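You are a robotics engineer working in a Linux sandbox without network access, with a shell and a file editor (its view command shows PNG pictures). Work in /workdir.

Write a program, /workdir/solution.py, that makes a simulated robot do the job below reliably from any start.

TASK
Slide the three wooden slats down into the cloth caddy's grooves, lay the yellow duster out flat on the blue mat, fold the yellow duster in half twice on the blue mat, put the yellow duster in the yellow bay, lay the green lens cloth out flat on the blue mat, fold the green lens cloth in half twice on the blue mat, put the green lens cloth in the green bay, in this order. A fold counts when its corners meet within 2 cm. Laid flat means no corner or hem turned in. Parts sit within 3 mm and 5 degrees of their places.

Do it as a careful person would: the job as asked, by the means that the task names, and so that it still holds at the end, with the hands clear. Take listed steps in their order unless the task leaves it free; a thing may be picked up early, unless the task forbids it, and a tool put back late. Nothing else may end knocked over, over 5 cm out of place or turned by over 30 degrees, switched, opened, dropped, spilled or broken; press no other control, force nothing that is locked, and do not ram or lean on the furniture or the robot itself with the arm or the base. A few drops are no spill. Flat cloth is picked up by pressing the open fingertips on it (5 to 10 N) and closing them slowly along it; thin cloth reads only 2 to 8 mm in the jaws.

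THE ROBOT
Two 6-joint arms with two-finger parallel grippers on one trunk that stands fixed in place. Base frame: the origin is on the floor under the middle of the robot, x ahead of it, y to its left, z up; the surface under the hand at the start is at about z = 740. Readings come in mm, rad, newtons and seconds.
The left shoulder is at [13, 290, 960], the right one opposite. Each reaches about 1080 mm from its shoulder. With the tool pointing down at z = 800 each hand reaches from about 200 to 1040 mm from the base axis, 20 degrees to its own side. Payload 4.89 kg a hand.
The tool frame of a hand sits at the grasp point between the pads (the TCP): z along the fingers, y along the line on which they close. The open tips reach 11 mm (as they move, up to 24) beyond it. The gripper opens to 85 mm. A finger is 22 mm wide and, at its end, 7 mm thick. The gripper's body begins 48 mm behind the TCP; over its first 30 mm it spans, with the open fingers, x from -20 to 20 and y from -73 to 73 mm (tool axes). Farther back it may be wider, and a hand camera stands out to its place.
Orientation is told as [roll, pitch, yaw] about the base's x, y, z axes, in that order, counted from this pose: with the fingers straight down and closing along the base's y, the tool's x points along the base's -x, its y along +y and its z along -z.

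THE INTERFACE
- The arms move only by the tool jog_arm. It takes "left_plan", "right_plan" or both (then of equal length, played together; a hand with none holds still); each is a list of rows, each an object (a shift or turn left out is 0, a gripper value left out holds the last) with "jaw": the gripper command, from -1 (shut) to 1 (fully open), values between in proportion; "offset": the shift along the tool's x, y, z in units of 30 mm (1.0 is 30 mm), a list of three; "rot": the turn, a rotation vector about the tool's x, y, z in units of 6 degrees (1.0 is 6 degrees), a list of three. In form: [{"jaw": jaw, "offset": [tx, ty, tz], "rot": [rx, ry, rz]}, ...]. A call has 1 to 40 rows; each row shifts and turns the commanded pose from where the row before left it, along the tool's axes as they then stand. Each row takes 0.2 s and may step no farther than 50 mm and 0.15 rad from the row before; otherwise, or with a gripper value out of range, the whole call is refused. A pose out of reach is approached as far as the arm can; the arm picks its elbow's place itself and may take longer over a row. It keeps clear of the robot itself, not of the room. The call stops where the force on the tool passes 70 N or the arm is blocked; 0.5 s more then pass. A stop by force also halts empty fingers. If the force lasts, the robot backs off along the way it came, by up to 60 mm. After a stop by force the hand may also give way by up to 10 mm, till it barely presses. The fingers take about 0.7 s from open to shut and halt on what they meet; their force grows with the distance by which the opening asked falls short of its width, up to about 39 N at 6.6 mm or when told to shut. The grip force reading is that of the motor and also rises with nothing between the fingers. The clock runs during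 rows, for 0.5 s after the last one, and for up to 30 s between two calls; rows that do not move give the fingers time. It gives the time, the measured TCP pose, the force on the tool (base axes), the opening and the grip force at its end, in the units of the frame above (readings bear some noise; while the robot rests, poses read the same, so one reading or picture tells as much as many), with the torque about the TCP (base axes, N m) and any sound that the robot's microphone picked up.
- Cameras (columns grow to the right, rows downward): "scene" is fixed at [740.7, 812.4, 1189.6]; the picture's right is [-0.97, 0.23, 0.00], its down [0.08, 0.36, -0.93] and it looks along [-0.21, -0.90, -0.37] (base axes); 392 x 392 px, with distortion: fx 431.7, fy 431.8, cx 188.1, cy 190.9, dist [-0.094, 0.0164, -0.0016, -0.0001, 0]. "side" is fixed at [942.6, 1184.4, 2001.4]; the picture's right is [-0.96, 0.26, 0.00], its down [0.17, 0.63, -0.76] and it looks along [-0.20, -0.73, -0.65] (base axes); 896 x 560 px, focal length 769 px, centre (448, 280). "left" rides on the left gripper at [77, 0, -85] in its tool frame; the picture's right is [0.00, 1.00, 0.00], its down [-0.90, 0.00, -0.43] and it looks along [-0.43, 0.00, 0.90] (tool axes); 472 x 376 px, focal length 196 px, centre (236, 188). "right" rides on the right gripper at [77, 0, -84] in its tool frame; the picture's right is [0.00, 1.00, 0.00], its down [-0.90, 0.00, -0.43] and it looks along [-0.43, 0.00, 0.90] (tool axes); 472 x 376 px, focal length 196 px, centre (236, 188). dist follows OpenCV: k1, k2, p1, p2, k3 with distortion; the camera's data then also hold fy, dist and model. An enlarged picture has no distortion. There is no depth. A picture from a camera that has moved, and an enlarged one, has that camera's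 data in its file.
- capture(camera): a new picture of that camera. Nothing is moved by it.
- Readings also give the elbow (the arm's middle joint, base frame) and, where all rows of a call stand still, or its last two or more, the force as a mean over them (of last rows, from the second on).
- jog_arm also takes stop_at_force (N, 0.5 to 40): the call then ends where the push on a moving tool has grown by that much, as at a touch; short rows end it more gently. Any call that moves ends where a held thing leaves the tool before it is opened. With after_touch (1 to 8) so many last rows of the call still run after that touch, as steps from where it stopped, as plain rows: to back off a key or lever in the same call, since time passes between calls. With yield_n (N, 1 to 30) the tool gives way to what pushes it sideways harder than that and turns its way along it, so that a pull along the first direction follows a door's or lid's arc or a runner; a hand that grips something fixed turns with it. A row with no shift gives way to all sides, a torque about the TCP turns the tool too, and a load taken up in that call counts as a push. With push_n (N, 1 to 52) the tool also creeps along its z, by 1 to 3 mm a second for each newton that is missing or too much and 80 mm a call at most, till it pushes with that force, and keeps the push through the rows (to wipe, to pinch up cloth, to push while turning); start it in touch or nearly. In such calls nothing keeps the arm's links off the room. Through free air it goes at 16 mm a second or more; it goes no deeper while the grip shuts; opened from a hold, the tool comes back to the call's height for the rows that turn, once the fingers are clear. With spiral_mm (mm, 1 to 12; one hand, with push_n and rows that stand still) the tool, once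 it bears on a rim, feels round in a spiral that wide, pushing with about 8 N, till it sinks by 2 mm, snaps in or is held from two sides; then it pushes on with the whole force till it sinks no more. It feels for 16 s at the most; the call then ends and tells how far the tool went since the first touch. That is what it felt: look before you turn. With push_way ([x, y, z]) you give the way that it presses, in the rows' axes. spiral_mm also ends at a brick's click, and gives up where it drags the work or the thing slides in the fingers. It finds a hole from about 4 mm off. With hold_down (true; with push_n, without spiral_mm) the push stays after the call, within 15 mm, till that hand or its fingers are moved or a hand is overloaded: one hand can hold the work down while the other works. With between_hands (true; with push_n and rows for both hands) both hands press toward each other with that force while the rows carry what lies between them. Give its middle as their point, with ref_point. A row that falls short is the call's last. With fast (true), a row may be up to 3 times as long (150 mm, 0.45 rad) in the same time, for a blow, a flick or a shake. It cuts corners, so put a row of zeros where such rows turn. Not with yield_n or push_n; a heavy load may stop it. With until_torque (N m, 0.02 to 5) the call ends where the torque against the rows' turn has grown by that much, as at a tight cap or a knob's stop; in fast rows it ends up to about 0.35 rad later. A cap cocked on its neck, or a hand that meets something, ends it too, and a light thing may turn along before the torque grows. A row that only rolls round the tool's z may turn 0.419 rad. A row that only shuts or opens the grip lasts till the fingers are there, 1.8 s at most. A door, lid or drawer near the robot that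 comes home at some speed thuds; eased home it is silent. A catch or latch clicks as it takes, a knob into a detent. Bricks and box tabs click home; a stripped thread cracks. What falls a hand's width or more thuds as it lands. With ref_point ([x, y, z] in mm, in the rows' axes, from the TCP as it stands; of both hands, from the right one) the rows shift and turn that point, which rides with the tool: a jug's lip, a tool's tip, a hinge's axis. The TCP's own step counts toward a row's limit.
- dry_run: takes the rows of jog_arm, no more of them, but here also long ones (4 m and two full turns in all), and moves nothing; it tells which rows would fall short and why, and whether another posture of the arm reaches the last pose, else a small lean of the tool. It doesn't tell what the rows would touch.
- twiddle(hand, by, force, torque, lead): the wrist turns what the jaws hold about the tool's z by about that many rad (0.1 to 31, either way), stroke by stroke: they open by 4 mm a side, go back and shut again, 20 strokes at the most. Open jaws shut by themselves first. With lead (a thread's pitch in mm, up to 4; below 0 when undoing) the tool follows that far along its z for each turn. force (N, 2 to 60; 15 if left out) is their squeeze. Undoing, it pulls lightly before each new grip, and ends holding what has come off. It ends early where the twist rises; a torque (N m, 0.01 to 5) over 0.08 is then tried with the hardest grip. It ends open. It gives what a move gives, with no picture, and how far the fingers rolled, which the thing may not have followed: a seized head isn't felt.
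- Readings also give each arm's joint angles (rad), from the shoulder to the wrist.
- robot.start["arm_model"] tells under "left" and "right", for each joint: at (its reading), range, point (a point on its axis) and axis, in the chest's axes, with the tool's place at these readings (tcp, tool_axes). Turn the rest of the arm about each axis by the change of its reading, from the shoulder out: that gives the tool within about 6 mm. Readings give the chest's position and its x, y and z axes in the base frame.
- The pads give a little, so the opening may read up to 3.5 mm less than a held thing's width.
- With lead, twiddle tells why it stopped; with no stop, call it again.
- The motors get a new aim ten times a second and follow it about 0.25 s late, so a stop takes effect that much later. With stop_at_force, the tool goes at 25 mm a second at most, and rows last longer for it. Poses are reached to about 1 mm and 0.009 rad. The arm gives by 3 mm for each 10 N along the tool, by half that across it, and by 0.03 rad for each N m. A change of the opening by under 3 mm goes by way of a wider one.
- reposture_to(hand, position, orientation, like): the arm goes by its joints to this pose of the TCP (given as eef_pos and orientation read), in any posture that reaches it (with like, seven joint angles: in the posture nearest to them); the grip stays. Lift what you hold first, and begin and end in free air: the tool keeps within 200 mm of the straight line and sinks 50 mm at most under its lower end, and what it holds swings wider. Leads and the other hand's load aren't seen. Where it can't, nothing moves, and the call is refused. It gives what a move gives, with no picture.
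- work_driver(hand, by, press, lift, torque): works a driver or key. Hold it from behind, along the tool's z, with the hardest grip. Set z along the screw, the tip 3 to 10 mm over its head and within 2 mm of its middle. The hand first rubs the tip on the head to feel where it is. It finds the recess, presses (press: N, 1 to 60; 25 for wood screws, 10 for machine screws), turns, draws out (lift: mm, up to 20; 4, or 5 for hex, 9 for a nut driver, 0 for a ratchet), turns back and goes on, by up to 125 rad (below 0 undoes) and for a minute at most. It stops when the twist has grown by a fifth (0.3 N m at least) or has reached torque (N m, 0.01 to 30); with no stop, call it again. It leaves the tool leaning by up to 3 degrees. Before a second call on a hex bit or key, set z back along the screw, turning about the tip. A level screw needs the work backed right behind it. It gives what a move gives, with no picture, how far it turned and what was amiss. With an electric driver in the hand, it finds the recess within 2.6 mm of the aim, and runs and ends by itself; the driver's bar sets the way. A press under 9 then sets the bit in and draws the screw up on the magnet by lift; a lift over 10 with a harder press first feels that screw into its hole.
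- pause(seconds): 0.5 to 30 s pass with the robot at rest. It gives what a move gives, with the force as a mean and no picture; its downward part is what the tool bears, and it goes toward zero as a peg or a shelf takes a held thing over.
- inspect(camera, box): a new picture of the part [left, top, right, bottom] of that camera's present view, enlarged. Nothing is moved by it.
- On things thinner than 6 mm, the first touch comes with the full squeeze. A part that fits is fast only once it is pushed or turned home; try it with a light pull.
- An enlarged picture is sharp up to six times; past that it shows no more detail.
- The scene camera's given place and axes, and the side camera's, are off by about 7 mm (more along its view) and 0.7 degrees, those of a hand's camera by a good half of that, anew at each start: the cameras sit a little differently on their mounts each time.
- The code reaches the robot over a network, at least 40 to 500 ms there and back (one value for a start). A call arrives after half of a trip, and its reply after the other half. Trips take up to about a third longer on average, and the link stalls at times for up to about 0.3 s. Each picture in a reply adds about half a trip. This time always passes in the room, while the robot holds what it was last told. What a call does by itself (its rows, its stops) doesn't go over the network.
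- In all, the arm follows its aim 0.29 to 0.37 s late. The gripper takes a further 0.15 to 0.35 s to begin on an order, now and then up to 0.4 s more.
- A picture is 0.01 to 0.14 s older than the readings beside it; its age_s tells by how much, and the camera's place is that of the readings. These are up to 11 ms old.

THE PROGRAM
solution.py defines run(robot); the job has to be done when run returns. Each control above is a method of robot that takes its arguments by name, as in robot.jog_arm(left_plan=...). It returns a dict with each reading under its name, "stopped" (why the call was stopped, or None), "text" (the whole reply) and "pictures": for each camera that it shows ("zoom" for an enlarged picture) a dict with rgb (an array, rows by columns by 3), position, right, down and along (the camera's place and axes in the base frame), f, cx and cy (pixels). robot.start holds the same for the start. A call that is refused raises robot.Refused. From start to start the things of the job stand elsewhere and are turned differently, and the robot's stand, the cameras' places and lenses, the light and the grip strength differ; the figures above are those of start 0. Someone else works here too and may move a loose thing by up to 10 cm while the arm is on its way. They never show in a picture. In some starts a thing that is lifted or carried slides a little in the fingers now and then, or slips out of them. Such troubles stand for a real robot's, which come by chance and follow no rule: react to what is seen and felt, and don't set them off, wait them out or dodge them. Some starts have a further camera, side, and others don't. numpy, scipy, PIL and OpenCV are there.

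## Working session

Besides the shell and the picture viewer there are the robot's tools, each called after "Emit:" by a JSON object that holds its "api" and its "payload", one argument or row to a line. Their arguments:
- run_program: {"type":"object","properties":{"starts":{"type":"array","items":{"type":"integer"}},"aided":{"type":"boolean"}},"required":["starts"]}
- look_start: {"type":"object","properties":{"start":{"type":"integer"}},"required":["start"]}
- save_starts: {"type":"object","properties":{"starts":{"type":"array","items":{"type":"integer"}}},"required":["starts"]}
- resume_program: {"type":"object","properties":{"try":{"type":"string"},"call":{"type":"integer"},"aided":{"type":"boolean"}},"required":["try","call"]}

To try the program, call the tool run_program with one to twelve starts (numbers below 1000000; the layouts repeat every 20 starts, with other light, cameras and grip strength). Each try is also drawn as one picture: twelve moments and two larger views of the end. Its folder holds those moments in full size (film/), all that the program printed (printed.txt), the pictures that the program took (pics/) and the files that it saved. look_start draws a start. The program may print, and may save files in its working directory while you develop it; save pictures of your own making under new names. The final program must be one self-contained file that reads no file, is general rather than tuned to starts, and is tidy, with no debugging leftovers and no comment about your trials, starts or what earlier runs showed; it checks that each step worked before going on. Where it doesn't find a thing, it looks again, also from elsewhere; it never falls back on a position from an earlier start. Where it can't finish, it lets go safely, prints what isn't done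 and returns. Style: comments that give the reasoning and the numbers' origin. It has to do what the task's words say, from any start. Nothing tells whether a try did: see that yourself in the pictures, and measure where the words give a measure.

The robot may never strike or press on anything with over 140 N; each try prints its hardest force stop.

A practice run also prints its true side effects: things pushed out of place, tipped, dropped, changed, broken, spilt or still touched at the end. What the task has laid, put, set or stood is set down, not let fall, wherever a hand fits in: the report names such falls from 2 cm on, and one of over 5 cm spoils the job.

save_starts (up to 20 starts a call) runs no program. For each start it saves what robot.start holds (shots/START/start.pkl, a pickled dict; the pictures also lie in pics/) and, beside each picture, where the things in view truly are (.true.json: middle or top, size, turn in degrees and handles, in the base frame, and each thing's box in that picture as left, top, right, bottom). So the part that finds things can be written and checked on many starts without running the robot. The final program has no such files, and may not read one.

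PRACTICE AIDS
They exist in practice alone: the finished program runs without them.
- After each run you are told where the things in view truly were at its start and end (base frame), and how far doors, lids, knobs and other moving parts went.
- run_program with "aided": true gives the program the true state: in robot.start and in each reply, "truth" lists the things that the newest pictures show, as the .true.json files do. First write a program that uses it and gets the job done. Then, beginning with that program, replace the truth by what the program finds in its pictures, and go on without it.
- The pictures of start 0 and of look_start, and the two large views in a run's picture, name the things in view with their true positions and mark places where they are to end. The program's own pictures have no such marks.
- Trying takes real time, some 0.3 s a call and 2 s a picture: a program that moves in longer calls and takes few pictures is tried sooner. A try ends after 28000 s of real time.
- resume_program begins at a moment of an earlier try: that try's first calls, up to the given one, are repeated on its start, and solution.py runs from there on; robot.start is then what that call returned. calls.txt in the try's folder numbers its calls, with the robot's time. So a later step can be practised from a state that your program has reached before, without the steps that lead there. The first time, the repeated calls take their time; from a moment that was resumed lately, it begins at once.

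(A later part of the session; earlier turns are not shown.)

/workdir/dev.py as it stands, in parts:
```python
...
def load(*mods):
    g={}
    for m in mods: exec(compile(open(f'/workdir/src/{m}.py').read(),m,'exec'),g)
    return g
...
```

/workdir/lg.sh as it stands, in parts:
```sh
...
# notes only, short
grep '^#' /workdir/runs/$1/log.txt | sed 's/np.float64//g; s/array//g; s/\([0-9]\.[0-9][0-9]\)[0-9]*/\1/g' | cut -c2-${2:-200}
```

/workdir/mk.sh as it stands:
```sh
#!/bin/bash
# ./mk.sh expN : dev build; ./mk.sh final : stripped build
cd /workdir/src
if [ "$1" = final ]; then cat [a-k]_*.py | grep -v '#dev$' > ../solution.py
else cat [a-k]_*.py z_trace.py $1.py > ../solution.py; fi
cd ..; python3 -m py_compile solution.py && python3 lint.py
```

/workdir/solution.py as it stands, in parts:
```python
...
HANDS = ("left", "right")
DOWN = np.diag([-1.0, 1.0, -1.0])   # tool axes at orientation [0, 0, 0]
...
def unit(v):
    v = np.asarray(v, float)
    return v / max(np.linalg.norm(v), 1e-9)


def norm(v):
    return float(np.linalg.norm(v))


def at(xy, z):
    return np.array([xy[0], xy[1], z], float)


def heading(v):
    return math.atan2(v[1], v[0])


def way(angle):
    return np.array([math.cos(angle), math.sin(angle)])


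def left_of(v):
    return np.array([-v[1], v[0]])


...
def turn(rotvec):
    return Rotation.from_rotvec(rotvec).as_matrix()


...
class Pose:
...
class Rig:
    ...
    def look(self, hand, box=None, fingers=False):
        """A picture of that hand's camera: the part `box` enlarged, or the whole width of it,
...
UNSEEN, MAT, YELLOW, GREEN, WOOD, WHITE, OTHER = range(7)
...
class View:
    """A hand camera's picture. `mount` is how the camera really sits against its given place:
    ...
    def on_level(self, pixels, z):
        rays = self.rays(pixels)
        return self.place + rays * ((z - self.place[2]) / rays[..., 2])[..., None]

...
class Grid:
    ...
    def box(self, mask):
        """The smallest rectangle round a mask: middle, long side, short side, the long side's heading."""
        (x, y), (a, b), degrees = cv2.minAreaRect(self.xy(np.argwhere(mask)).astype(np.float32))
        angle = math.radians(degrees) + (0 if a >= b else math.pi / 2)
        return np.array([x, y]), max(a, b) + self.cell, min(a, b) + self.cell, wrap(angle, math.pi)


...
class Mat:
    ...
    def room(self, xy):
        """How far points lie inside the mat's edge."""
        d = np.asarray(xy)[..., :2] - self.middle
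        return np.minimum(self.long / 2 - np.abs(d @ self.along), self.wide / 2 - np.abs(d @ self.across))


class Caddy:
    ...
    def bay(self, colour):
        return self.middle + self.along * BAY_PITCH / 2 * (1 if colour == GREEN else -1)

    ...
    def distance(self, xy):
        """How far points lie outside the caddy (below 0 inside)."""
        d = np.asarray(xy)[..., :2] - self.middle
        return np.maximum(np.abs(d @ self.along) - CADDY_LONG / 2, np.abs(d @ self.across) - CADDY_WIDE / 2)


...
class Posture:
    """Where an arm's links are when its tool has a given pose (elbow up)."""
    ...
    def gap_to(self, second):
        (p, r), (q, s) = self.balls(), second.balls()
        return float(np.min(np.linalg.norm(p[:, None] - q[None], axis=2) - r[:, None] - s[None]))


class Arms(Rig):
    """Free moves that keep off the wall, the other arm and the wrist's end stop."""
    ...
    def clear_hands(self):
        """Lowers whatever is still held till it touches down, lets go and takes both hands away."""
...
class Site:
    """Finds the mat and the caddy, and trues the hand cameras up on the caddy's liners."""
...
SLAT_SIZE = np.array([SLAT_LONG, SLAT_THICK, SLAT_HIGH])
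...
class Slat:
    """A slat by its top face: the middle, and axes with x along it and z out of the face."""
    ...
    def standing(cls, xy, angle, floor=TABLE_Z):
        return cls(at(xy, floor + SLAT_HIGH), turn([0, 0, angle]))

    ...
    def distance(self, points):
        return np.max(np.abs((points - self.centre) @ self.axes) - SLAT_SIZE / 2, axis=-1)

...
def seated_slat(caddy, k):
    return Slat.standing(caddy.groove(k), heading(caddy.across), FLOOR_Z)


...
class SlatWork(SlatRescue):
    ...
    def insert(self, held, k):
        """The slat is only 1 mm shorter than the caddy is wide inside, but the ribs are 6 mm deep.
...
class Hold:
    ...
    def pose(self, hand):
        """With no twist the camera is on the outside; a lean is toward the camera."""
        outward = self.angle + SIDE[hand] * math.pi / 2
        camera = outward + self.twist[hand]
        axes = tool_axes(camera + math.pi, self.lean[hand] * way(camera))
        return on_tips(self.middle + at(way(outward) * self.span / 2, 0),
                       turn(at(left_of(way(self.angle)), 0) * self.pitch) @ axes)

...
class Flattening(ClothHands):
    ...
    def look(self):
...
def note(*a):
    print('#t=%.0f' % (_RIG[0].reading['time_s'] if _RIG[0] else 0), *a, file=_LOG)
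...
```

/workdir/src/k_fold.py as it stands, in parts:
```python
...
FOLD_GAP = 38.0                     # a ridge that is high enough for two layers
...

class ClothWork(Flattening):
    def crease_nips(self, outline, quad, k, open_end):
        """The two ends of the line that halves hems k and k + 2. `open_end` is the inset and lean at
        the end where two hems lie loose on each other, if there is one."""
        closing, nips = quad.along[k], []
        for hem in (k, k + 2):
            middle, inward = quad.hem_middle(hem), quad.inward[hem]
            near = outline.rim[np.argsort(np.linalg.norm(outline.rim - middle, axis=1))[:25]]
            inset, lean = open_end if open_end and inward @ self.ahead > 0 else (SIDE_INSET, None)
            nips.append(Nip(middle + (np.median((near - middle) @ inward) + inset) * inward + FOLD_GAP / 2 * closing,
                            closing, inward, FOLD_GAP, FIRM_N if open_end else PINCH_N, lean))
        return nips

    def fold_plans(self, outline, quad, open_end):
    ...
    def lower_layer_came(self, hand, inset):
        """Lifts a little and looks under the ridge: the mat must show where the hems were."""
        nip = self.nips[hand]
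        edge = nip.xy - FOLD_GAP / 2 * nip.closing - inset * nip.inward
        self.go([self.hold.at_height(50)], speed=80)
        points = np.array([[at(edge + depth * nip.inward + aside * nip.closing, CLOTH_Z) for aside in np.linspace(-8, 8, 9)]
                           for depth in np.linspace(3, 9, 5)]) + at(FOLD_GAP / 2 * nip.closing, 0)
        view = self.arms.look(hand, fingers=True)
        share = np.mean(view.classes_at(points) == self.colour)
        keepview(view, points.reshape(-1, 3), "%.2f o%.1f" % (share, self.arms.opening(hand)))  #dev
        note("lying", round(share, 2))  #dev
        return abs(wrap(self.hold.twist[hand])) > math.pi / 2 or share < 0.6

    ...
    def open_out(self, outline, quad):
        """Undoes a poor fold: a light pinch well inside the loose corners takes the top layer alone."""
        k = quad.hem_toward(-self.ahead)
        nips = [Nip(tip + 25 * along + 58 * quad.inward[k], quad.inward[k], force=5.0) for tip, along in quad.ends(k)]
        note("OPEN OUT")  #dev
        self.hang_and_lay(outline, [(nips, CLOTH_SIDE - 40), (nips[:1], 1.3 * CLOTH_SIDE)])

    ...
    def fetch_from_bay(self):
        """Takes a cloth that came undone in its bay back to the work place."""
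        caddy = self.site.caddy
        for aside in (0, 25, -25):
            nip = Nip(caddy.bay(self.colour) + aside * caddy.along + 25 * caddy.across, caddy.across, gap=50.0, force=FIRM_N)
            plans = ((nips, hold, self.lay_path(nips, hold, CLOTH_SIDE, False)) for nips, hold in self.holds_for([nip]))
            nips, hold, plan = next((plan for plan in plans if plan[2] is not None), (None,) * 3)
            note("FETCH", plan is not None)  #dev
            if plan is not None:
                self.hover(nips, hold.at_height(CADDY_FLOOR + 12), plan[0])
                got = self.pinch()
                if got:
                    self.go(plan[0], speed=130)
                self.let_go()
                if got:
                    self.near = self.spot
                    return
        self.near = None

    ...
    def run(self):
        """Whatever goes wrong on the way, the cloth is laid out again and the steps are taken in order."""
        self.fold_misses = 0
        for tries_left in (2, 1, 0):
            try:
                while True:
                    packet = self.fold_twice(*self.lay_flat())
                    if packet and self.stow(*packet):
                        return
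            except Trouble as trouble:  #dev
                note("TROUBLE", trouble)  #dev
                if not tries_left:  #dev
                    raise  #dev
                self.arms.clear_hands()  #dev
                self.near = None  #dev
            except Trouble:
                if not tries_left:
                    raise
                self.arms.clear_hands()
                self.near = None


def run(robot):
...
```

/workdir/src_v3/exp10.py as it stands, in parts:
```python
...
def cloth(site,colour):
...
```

```bash
cd /workdir; sed -i '/unused local/d' lint.py
python3 - <<'EOF'
s=open('src/k_fold.py').read()
def rep(a,b):
    global s
    assert s.count(a)==1,(s.count(a),a)
    s=s.replace(a,b)
rep('''        edge = nip.xy - FOLD_GAP / 2 * nip.closing - inset * nip.inward
''','''        edge = nip.xy - inset * nip.inward
''')
rep(''' for depth in np.linspace(3, 9, 5)]) + at(FOLD_GAP / 2 * nip.closing, 0)''',''' for depth in np.linspace(3, 9, 5)])''')
rep("+ 25 * caddy.across, caddy.across, gap=50.0","+ 22 * caddy.across, caddy.across, gap=44.0")
rep("        self.fold_misses = 0\n","")
rep('''class ClothWork(Flattening):
''','''class ClothWork(Flattening):
    """The whole job for one cloth."""

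    fold_misses = 0

''')
open('src/k_fold.py','w').write(s)
EOF
./mk.sh exp15
cat > fake.py <<'EOF'
import pickle,sys,numpy as np,os,json,glob,math,time
os.makedirs('/tmp/fk',exist_ok=True); os.chdir('/tmp/fk'); sys.path.insert(0,'/workdir')
import solution as S
from solution import *
def truth(n):
    T={}
    for f in glob.glob('/workdir/shots/%d/pics/*.true.json'%n):
        for t in json.load(open(f))['things']: T[t['name']+(str(t['centre']) if 'slat' in t['name'] else '')]=t
    return T
class Fake:
    class Refused(Exception): pass
    def __init__(s,n):
        s.start=pickle.load(open('/workdir/shots/%d/start.pkl'%n,'rb')); T=truth(n)
        s.pose={h:Pose(s.start[h+'_eef_pos'],DOWN) for h in HANDS}; s.gap=dict.fromkeys(HANDS,85.); s.t=0; s.thing=2.0
        s.mat=Mat(np.array(T['blue mat']['top'][:2]),1300,540,math.radians(T['blue mat']['yaw']))
        y,g=np.array(T['yellow bay']['top'][:2]),np.array(T['green bay']['top'][:2]); s.caddy=Caddy((y+g)/2,heading(g-y))
        s.slats=[Slat.standing(t['centre'][:2],math.radians(t['yaw'])) for k,t in T.items() if 'slat' in k]
        s.polys=[]; s.worst=99; s.spare=99
    def read(s):
        r=dict(stopped=None,text='',time_s=s.t)
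        for h in HANDS:
            r[h+'_eef_pos']=s.pose[h].p.tolist(); r[h+'_orientation']=Rotation.from_matrix(s.pose[h].axes@DOWN).as_euler('xyz')
            r[h+'_opening']=max(s.gap[h],s.thing(h) if callable(s.thing) else s.thing); r[h+'_wrist_force']=[0,0,0]
        return r
    def jog_arm(s,left_plan=None,right_plan=None,**k):
        n=len(left_plan or right_plan); assert 1<=n<=40
        for i in range(n):
            for h,pl in(('left',left_plan),('right',right_plan)):
                if pl:
                    assert len(pl)==n
                    row=pl[i]; o=np.array(row.get('offset',[0,0,0]))*30; r=np.array(row.get('rot',[0,0,0]))*math.radians(6)
                    assert norm(o)<=50 and norm(r)<=0.15,(o,r)
                    p=s.pose[h]; s.pose[h]=Pose(p.p+p.axes@o,p.axes@turn(r))
                    if 'jaw' in row: s.gap[h]=(row['jaw']+1)/2*85
            P={h:Posture(h,s.pose[h]) for h in HANDS}; g=P['left'].gap_to(P['right']); sp=min(p.spare for p in P.values())
            if g<min(s.worst,0) or sp<min(s.spare,-8): print('   tight t=%.0f'%s.t,round(g),round(sp),s.pose['left'].p,s.pose['right'].p)
            s.worst=min(s.worst,g); s.spare=min(s.spare,sp)
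        s.t+=n*.2+.7; return s.read()
    def pic(s,h,box=None):
        p=s.pose[h]; f,cx,cy,W,H=196.,236.,188.,472,376
        if box: k=2; f*=k; cx=(cx-box[0])*k; cy=(cy-box[1])*k; W,H=(box[2]-box[0])*k,(box[3]-box[1])*k
        c=dict(position=p.p+p.axes@[77,0,-85],right=p.axes@[0,1,0],down=p.axes@unit([-.9,0,-.43]),along=p.axes@unit([-.43,0,.9]),f=f,cx=cx,cy=cy,rgb=np.zeros((H,W,3),np.uint8))
        v=View(c,np.zeros(6),False); px=np.stack(np.indices((H,W))[::-1],-1)
        im=c['rgb']; im[:]=(170,130,90); P=v.on_level(px,740); im[s.mat.room(P)>0]=(85,115,140)
        P=v.on_level(px,741.5)[...,:2]
        for poly,col in s.polys:
            ins=np.ones((H,W),bool)
            for a,b in zip(poly,np.roll(poly,-1,0)): ins&=(P-a)@left_of(b-a)>0
            im[ins]=col
        P=v.on_level(px,744); im[s.caddy.distance(P)<0]=(200,195,178)
        for col,rgb in((YELLOW,(220,175,40)),(GREEN,(70,130,75))):
            im[np.abs((P[...,:2]-s.caddy.bay(col))@np.array([s.caddy.along,s.caddy.across]).T).max(-1)<80]=rgb
        rays=v.rays(px)
        for sl in s.slats:
            o=(v.place-sl.centre)@sl.axes; d=rays@sl.axes+1e-9; t1,t2=(-SLAT_SIZE/2-o)/d,(SLAT_SIZE/2-o)/d
            a,b=np.minimum(t1,t2).max(-1),np.maximum(t1,t2).min(-1); im[(a<b)&(a>0)]=(180,125,82)
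        c['rgb']=cv2.GaussianBlur(im,(0,0),.6); return c
    def capture(s,camera): return dict(s.read(),pictures={camera:s.pic(camera)})
    def inspect(s,camera,box): return dict(s.read(),pictures={'zoom':s.pic(camera if camera in HANDS else 'left',box if camera in HANDS else (0,0,20,20))})
def rect(mid,ang,a,b):
    u,v=way(ang),left_of(way(ang)); return np.array([mid-u*a/2-v*b/2,mid+u*a/2-v*b/2,mid+u*a/2+v*b/2,mid-u*a/2+v*b/2])
def setup(n):
    r=Fake(n); arms=Arms(r); site=Site(arms); site.mat=arms.mat=r.mat; site.caddy=r.caddy; return r,arms,site
def cloth_test(n,colour,extra=False):
    r,arms,site=setup(n); r.slats=[seated_slat(r.caddy,k) for k in(1,0,-1)]
    rgb=(200,155,45) if colour==YELLOW else (60,115,65)
    w=ClothWork(site,colour); m=r.mat.middle
    r.polys=[(rect(m+(-110,160),.5,150,170),rgb)] if colour==YELLOW else [(rect(m+(-80,-530),.2,230,110),rgb)]
    state=[0]
    def after(name,f):
        g=getattr(w,name)
        def h(*a,**k):
            out=g(*a,**k); f(*a,**k); return out
        setattr(w,name,h)
    def laid(*a,**k):
        state[0]+=1; p=rect(w.spot,heading(w.ahead),*{1:(235,273),2:(240,273)}.get(state[0],(273,273)))
        if state[0]==3:
            k=n%4; p=np.r_[p[:k],[p[k]+20*unit(p[k-1]-p[k]),p[k]+20*unit(p[(k+1)%4]-p[k])],p[k+1:]]
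        r.polys=[(p,rgb)]
    after('hang_and_lay',laid)
    after('brush_corner',lambda *a:r.polys.__setitem__(0,(rect(w.spot,heading(w.ahead),273,259),rgb)))
    after('draw_taut',lambda *a:r.polys.__setitem__(0,(rect(w.spot,heading(w.ahead),273,273),rgb)))
    after('fold',lambda o,q,e=None:r.polys.__setitem__(0,(rect(w.spot,heading(w.ahead),*((137,141) if e else (141,273))),rgb)))
    after('carry_to_bay',lambda *a:r.polys.clear())
    w.run()
    if extra: w.fetch_from_bay(); r.polys=[(rect(w.spot,heading(w.ahead),137,141),rgb)]; w.open_out(*w.look())
    arms.clear_hands()
    print(n,colour,'ok t=%.0f looks %d'%(r.t,w.looks),round(r.worst),round(r.spare))
if __name__=='__main__':
    for n in map(int,sys.argv[1:]):
        for c in(YELLOW,GREEN):
            t=time.time(); note('=====',n,c); cloth_test(n,c,c==YELLOW)
EOF
time python3 fake.py 0; grep '^#' /tmp/fk/log.txt | sed 's/np.float64//g; s/\([0-9]\.[0-9][0-9]\)[0-9]*/\1/g' | cut -c1-170 | head -90
```

```text
unused globals ['start_number']
unknown attrs ['hand']
unused attrs ['above', 'apply', 'loss', 'misfit', 'mix', 'nips_at', 'offer', 'outlines', 'placed', 'start_number', 'stencil', 'wood_within']
2310 lines; longest 162
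#t=0 ===== 0 2
#t=4 spot [592. 124.] 215.0
#t=6 pic 1 
#t=6 outline None 0.34 [169.4 149.6 169.4 149.6] [1.4 2.3 1.6 2. ] [1.  1.  1.1 1. ] 0 0
#t=6 lay False 0.70 {'right': 4.50, 'left': -0.21} {'right': 0.0, 'left': 0.17} 0.0 -0.0
#t=18 pinched ['right', 'left'] [2.0, 2.0] [2.0, 2.0]
#t=32 stretched 283 0.0
#t=48 pic 2 
#t=48 outline face up 0.86 [272. 234. 272. 234.] [1.3 1.3 1.7 1.3] [0.9 1.  1.  1. ] 0 0
#t=48 lay True -1.57 {'left': 3.14, 'right': 0.0} {'left': -0.17, 'right': 0.17} 0.0 -0.0
#t=59 pinched ['left', 'right'] [2.0, 2.0] [2.0, 2.0]
#t=77 pic 3 
#t=77 outline face down 0.88 [272. 240. 272. 240.] [1.3 1.3 1.7 1.3] [0.9 1.  1.  1. ] 0 0
#t=77 lay False 0.0 {'left': 1.57, 'right': -1.57} {'left': 0.0, 'right': 0.0} -0.35 -0.0
#t=87 pinched ['left', 'right'] [2.0, 2.0] [2.0, 2.0]
#t=96 stretched 283 0.0
#t=112 pic 4 
#t=112 outline face up 0.99 [272.2 272.5 272.2 272.5] [ 1.3  2.1 14.2  2. ] [1.  2.9 2.9 1. ] 0 0
#t=112 brush 2 left
#t=130 pic 5 
#t=130 outline face up 0.94 [272.5 258.6 272.5 258.6] [1.6 2.  1.9 1.8] [1.  1.2 1.1 1. ] 0 0
#t=130 draw taut 1
#t=144 pic 6 
#t=144 outline face up 0.99 [272.4 272.4 272.4 272.4] [1.2 1.9 1.5 1.9] [0.9 1.1 1.1 1. ] 0 0
#t=144 FLAT
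#t=144 fold None -0.35 {'right': 1.29e-07, 'left': 1.29e-07} {'right': 0.0, 'left': 0.0} -0.7 [-0.8  0.6]
#t=156 pinched ['right', 'left'] [2.0, 2.0] [2.0, 2.0]
#t=170 pic 7 
#t=170 folded 1 [140.8 272.8 140.8 272.8] [1.8 2.  2.2 1.7] [1.1 1.  1.3 1. ] 0 0 miss 9
#t=170 fold (14.0, 0.3) 0.87 {'right': -6.94e-07, 'left': -6.94e-07} {'right': 0.3, 'left': 0.17} 0.0 [-1. -0.]
#t=183 pinched ['right', 'left'] [2.0, 2.0] [2.0, 2.0]
#t=184 lying 1.0
#t=196 pic 9 
#t=196 folded 1 [136.7 140.6 136.7 140.6] [1.3 1.9 2.4 1.6] [1.  1.  1.1 1. ] 0 0 miss 0
#t=196 OPEN OUT
#t=196 lay False -0.70 {'right': 0.0, 'left': 0.0} {'right': 0.17, 'left': 0.3} 0.0 -0.0
#t=208 pinched ['right', 'left'] [2.0, 2.0] [2.0, 2.0]
#t=224 stretched 283 0.0
#t=239 pic 10 
#t=239 outline None 1.0 [272. 272. 272. 272.] [1.3 1.3 1.7 1.3] [0.9 0.9 1.  1. ] 0 0
#t=239 FLAT
#t=239 fold None 0.0 {'right': 0.0, 'left': 0.0} {'right': 0.0, 'left': 0.0} -0.7 [-0.8  0.6]
#t=250 pinched ['right', 'left'] [2.0, 2.0] [2.0, 2.0]
#t=265 pic 11 
#t=265 folded 1 [140.8 272.8 140.8 272.8] [1.8 2.  2.2 1.7] [1.1 1.  1.3 1. ] 0 0 miss 9
#t=265 fold (14.0, 0.3) 0.87 {'right': -6.94e-07, 'left': -6.94e-07} {'right': 0.3, 'left': 0.17} 0.0 [-1. -0.]
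#t=277 pinched ['right', 'left'] [2.0, 2.0] [2.0, 2.0]
#t=279 lying 1.0
#t=291 pic 13 
#t=291 folded 1 [136.7 140.6 136.7 140.6] [1.3 1.9 2.4 1.6] [1.  1.  1.1 1. ] 0 0 miss 0
#t=291 OPEN OUT
#t=291 lay False -0.70 {'right': 0.0, 'left': 0.0} {'right': 0.17, 'left': 0.3} 0.0 -0.0
#t=303 pinched ['right', 'left'] [2.0, 2.0] [2.0, 2.0]
#t=318 stretched 283 0.0
#t=334 pic 14 
#t=334 outline None 1.0 [272. 272. 272. 272.] [1.3 1.3 1.7 1.3] [0.9 0.9 1.  1. ] 0 0
#t=334 FLAT
#t=334 fold None 0.0 {'right': 0.0, 'left': 0.0} {'right': 0.0, 'left': 0.0} -0.7 [-0.8  0.6]
#t=345 pinched ['right', 'left'] [2.0, 2.0] [2.0, 2.0]
#t=360 pic 15 
#t=360 folded 1 [140.8 272.8 140.8 272.8] [1.8 2.  2.2 1.7] [1.1 1.  1.3 1. ] 0 0 miss 9
#t=360 fold (14.0, 0.3) 0.87 {'right': -6.94e-07, 'left': -6.94e-07} {'right': 0.3, 'left': 0.17} 0.0 [-1. -0.]
#t=372 pinched ['right', 'left'] [2.0, 2.0] [2.0, 2.0]
#t=374 lying 1.0
#t=386 pic 17 
#t=386 folded 1 [136.7 140.6 136.7 140.6] [1.3 1.9 2.4 1.6] [1.  1.  1.1 1. ] 0 0 miss 0
#t=386 OPEN OUT
#t=386 lay False -0.70 {'right': 0.0, 'left': 0.0} {'right': 0.17, 'left': 0.3} 0.0 -0.0
#t=398 pinched ['right', 'left'] [2.0, 2.0] [2.0, 2.0]
#t=413 stretched 283 0.0
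#t=429 pic 18 
#t=429 outline None 1.0 [272. 272. 272. 272.] [1.3 1.3 1.7 1.3] [0.9 0.9 1.  1. ] 0 0
#t=429 FLAT
#t=429 fold None 0.0 {'right': 0.0, 'left': 0.0} {'right': 0.0, 'left': 0.0} -0.7 [-0.8  0.6]
#t=440 pinched ['right', 'left'] [2.0, 2.0] [2.0, 2.0]
#t=455 pic 19 
#t=455 folded 1 [140.8 272.8 140.8 272.8] [1.8 2.  2.2 1.7] [1.1 1.  1.3 1. ] 0 0 miss 9
#t=455 fold (14.0, 0.3) 0.87 {'right': -6.94e-07, 'left': -6.94e-07} {'right': 0.3, 'left': 0.17} 0.0 [-1. -0.]
#t=467 pinched ['right', 'left'] [2.0, 2.0] [2.0, 2.0]
#t=468 lying 1.0
#t=481 pic 21 
#t=481 folded 1 [136.7 140.6 136.7 140.6] [1.3 1.9 2.4 1.6] [1.  1.  1.1 1. ] 0 0 miss 0
#t=481 OPEN OUT
#t=481 lay False -0.70 {'right': 0.0, 'left': 0.0} {'right': 0.17, 'left': 0.3} 0.0 -0.0
#t=492 pinched ['right', 'left'] [2.0, 2.0] [2.0, 2.0]
#t=508 stretched 283 0.0
#t=524 pic 22 
#t=524 outline None 1.0 [272. 272. 272. 272.] [1.3 1.3 1.7 1.3] [0.9 0.9 1.  1. ] 0 0
#t=524 FLAT
#t=524 fold None 0.0 {'right': 0.0, 'left': 0.0} {'right': 0.0, 'left': 0.0} -0.7 [-0.8  0.6]Traceback (most recent call last):
  File "/workdir/fake.py", line 92, in <module>
    t=time.time(); note('=====',n,c); cloth_test(n,c,c==YELLOW)
                                      ~~~~~~~~~~^^^^^^^^^^^^^^^
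  File "/workdir/fake.py", line 85, in cloth_test
    w.run()
    ~~~~~^^
  File "/workdir/solution.py", line 2189, in run
    packet = self.fold_twice(*self.lay_flat())
                              ~~~~~~~~~~~~~^^
  File "/workdir/solution.py", line 1915, in lay_flat
    outline, quad = self.look()
                    ~~~~~~~~~^^
  File "/workdir/solution.py", line 1729, in look
    raise Trouble("it doesn't get any better")
solution.Trouble: it doesn't get any better

real	1m48.411s
user	1m43.074s
sys	0m5.012s
```

```bash
cd /workdir; wc -l src/*.py; sed -i "s/    after('hang_and_lay',laid)/    after('hang_and_lay',laid); after('pinch',lambda: r.polys.__setitem__(slice(None),[(rect(m,0,1,1),rgb)]))/" fake.py; (python3 fake.py 0 1 2 3 10 > /tmp/f1.txt 2>&1 &) ; sleep 1; sed 's#/tmp/fk#/tmp/fk2#g' fake.py > /tmp/fake2.py; time python3 /tmp/fake2.py 12 17 18 19 7; sleep 5; cat /tmp/f1.txt; grep -h 'stow\|FETCH\|NO \|fold (\|IN BAY' /tmp/fk/log.txt /tmp/fk2/log.txt | sed 's/np.float64//g; s/\([0-9]\.[0-9][0-9]\)[0-9]*/\1/g' | cut -c1-150
```

```text
   220 src/a_base.py
   169 src/b_vision.py
   116 src/c_things.py
   169 src/d_arms.py
    97 src/e_site.py
     1 src/exp15.py
   196 src/f_slat_sight.py
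   348 src/g_slat_work.py
   152 src/h_outline.py
   201 src/i_hold.py
   280 src/j_cloth.py
   272 src/k_fold.py
    89 src/z_trace.py
  2310 total
12 2 ok t=301 looks 9 11 -4
12 3 ok t=222 looks 8 22 29
17 2 ok t=348 looks 10 14 -4
17 3 ok t=223 looks 8 22 8
18 2 ok t=294 looks 9 5 7
18 3 ok t=223 looks 8 33 22
19 2 ok t=295 looks 9 5 1
19 3 ok t=222 looks 8 9 40
7 2 ok t=292 looks 9 14 12
7 3 ok t=244 looks 8 8 1
0 2 ok t=299 looks 9 14 23
0 3 ok t=226 looks 8 28 12
1 2 ok t=293 looks 9 14 5
1 3 ok t=182 looks 7 33 14
2 2 ok t=300 looks 9 14 2
2 3 ok t=229 looks 8 13 2
3 2 ok t=303 looks 9 7 11
3 3 ok t=229 looks 8 13 0
10 2 ok t=295 looks 9 7 7
10 3 ok t=230 looks 8 7 0
#t=170 fold (14.0, 0.3) 0.87 {'right': -6.94e-07, 'left': -6.94e-07} {'right': 0.3, 'left': 0.17} 0.0 [-1. -0.]
#t=200 stow 34 0.0 {'right': 0.0} {'right': 0.0} -1.57 {'right': 0.0}
#t=226 IN BAY 0 0.0 
#t=226 FETCH True
#t=166 fold (14.0, 0.3) 0.87 {'right': -4.37e-08, 'left': -4.37e-08} {'right': 0.3, 'left': 0.17} 0.0 [-1. -0.]
#t=196 stow 34 0.0 {'right': 0.0} {'right': 0.0} -1.57 {'right': 0.0}
#t=222 IN BAY 0 0.0 
#t=164 fold (14.0, 0.3) 0.87 {'right': 5.17e-10, 'left': 5.17e-10} {'right': 0.3, 'left': 0.17} 0.0 [-1. -0.]
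#t=194 stow 34 0.0 {'right': 0.0} {'right': 0.0} -1.57 {'right': 0.0}
#t=220 IN BAY 0 0.0 
#t=220 FETCH True
#t=7 NO PLAN
#t=121 fold (14.0, 0.3) 0.87 {'right': -4.37e-08, 'left': -4.37e-08} {'right': 0.3, 'left': 0.17} 0.0 [-1. -0.]
#t=152 stow 34 0.0 {'right': 0.0} {'right': 0.0} -1.57 {'right': 0.0}
#t=177 IN BAY 0 0.0 
#t=164 fold (14.0, 0.3) 0.87 {'right': -2.08e-07, 'left': -2.08e-07} {'right': 0.3, 'left': 0.17} 0.0 [-1. -0.]
#t=201 stow 34 0.0 {'right': 0.0} {'right': 0.0} -1.55 {'right': 0.0}
#t=227 IN BAY 0 0.0 
#t=227 FETCH True
#t=170 fold (14.0, 0.3) 0.87 {'right': -4.37e-08, 'left': -4.37e-08} {'right': 0.3, 'left': 0.17} 0.0 [-1. -0.]
#t=200 stow 34 0.0 {'right': 0.0} {'right': 0.0} -1.55 {'right': 0.0}
#t=225 IN BAY 0 0.0 
#t=168 fold (14.0, 0.3) 0.87 {'right': -2.31e-07, 'left': -2.31e-07} {'right': 0.3, 'left': 0.17} 0.0 [-1. -0.]
#t=206 stow 34 0.0 {'right': 0.0} {'right': 0.0} -1.55 {'right': 0.0}
#t=231 IN BAY 0 0.0 
#t=231 FETCH True
#t=170 fold (14.0, 0.3) 0.87 {'right': -4.37e-08, 'left': -4.37e-08} {'right': 0.3, 'left': 0.17} 0.0 [-1. -0.]
#t=200 stow 34 0.0 {'right': 0.0} {'right': 0.0} -1.55 {'right': 0.0}
#t=225 IN BAY 0 0.0 
#t=168 fold (14.0, 0.3) 0.87 {'right': -2.87e-07, 'left': -2.87e-07} {'right': 0.3, 'left': 0.17} 0.0 [-1. -0.]
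#t=198 stow 34 0.0 {'right': 0.0} {'right': 0.0} -1.56 {'right': 0.0}
#t=224 IN BAY 0 0.0 
#t=224 FETCH True
#t=171 fold (14.0, 0.3) 0.87 {'right': -3.55e-07, 'left': -3.55e-07} {'right': 0.3, 'left': 0.17} 0.0 [-1. -0.]
#t=201 stow 34 0.0 {'right': 0.0} {'right': 0.0} -1.56 {'right': 0.0}
#t=226 IN BAY 0 0.0 
#t=169 fold (14.0, 0.3) 0.87 {'right': -1.11e-07, 'left': -1.11e-07} {'right': 0.3, 'left': 0.17} 0.0 [-1. -0.]
#t=199 stow 34 0.0 {'right': 0.0} {'right': 0.0} -1.57 {'right': 0.0}
#t=225 IN BAY 0 0.0 
#t=225 FETCH True
#t=164 fold (14.0, 0.3) 0.87 {'right': 1.22e-08, 'left': 1.22e-08} {'right': 0.3, 'left': 0.17} 0.0 [-1. -0.]
#t=194 stow 34 0.0 {'right': 0.0} {'right': 0.0} -1.57 {'right': 0.0}
#t=219 IN BAY 0 0.0 
#t=210 fold (14.0, 0.3) 0.87 {'right': -2.35e-07, 'left': -2.35e-07} {'right': 0.3, 'left': 0.17} 0.0 [-1. -0.]
#t=247 stow 34 0.0 {'right': 0.0} {'right': 0.0} -1.54 {'right': 0.0}
#t=272 IN BAY 0 0.0 
#t=272 FETCH True
#t=164 fold (14.0, 0.3) 0.87 {'right': -4.37e-08, 'left': -4.37e-08} {'right': 0.3, 'left': 0.17} 0.0 [-1. -0.]
#t=194 stow 34 0.0 {'right': 0.0} {'right': 0.0} -1.54 {'right': 0.0}
#t=219 IN BAY 0 0.0 
#t=167 fold (14.0, 0.3) 0.87 {'right': -2.88e-07, 'left': -2.88e-07} {'right': 0.3, 'left': 0.17} 0.0 [-1. -0.]
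#t=197 stow 34 0.0 {'right': 0.0} {'right': 0.0} -1.53 {'right': 0.0}
#t=223 IN BAY 0 0.0 
#t=223 FETCH True
#t=164 fold (14.0, 0.3) 0.87 {'right': -4.24e-08, 'left': -4.24e-08} {'right': 0.3, 'left': 0.17} 0.0 [-1. -0.]
#t=194 stow 34 0.0 {'right': 0.0} {'right': 0.0} -1.53 {'right': 0.0}
#t=219 IN BAY 0 0.0 
#t=168 fold (14.0, 0.3) 0.87 {'right': -2.14e-07, 'left': -2.14e-07} {'right': 0.3, 'left': 0.17} 0.0 [-1. -0.]
#t=198 stow 34 0.0 {'right': 0.0} {'right': 0.0} -1.57 {'right': 0.0}
#t=224 IN BAY 0 0.0 
#t=224 FETCH True
#t=164 fold (14.0, 0.3) 0.87 {'right': -2.13e-08, 'left': -2.13e-08} {'right': 0.3, 'left': 0.17} 0.0 [-1. -0.]
#t=194 stow 34 0.0 {'right': 0.0} {'right': 0.0} -1.57 {'right': 0.0}
#t=219 IN BAY 0 0.0 
#t=165 fold (14.0, 0.3) 0.87 {'right': -2.64e-07, 'left': -2.64e-07} {'right': 0.3, 'left': 0.17} 0.0 [-1. -0.]
#t=195 stow 34 0.0 {'right': 0.0} {'right': 0.0} -1.56 {'right': 0.0}
#t=220 IN BAY 0 0.0 
#t=220 FETCH True
#t=185 fold (14.0, 0.3) 0.87 {'right': -4.11e-07, 'left': -4.11e-07} {'right': 0.3, 'left': 0.17} 0.0 [-1. -0.]
#t=215 stow 34 0.0 {'right': 0.0} {'right': 0.0} -1.56 {'right': 0.0}
#t=240 IN BAY 0 0.0 
real	4m38.182s
user	4m12.814s
sys	0m10.961s
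```

```bash
cd /workdir; ls; wc -l src/*.py; cat mk.sh; cat lg.sh; ls runs | tail -20
```

```text
__pycache__
dev.py
fake.py
last.sh
lg.sh
lint.py
mk.sh
mont.py
pics
probe.pkl
runs
shots
solution.py
src
src_v1
src_v2
src_v3
start0
stats.py
t1.py
t10.py
t11.py
t12.py
t2.py
t3.py
t4.py
t5.py
t6.py
t7.py
t8.py
t9.py
v
   220 src/a_base.py
   169 src/b_vision.py
   116 src/c_things.py
   169 src/d_arms.py
    97 src/e_site.py
     1 src/exp15.py
   196 src/f_slat_sight.py
   348 src/g_slat_work.py
   152 src/h_outline.py
   201 src/i_hold.py
   280 src/j_cloth.py
   272 src/k_fold.py
    89 src/z_trace.py
  2310 total
#!/bin/bash
# ./mk.sh expN : dev build; ./mk.sh final : stripped build
cd /workdir/src
if [ "$1" = final ]; then cat [a-k]_*.py | grep -v '#dev$' > ../solution.py
else cat [a-k]_*.py z_trace.py $1.py > ../solution.py; fi
cd ..; python3 -m py_compile solution.py && python3 lint.py
#!/bin/bash
# notes only, short
grep '^#' /workdir/runs/$1/log.txt | sed 's/np.float64//g; s/array//g; s/\([0-9]\.[0-9][0-9]\)[0-9]*/\1/g' | cut -c2-${2:-200}
023_start19
023_start2
023_start3
023_start4
023_start5
024_start0
024_start1
024_start11
024_start13
024_start15
024_start16
024_start17
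024_start3
024_start5
024_start6
024_start7
024_start9
025_start0
026_start1
027_start19
```

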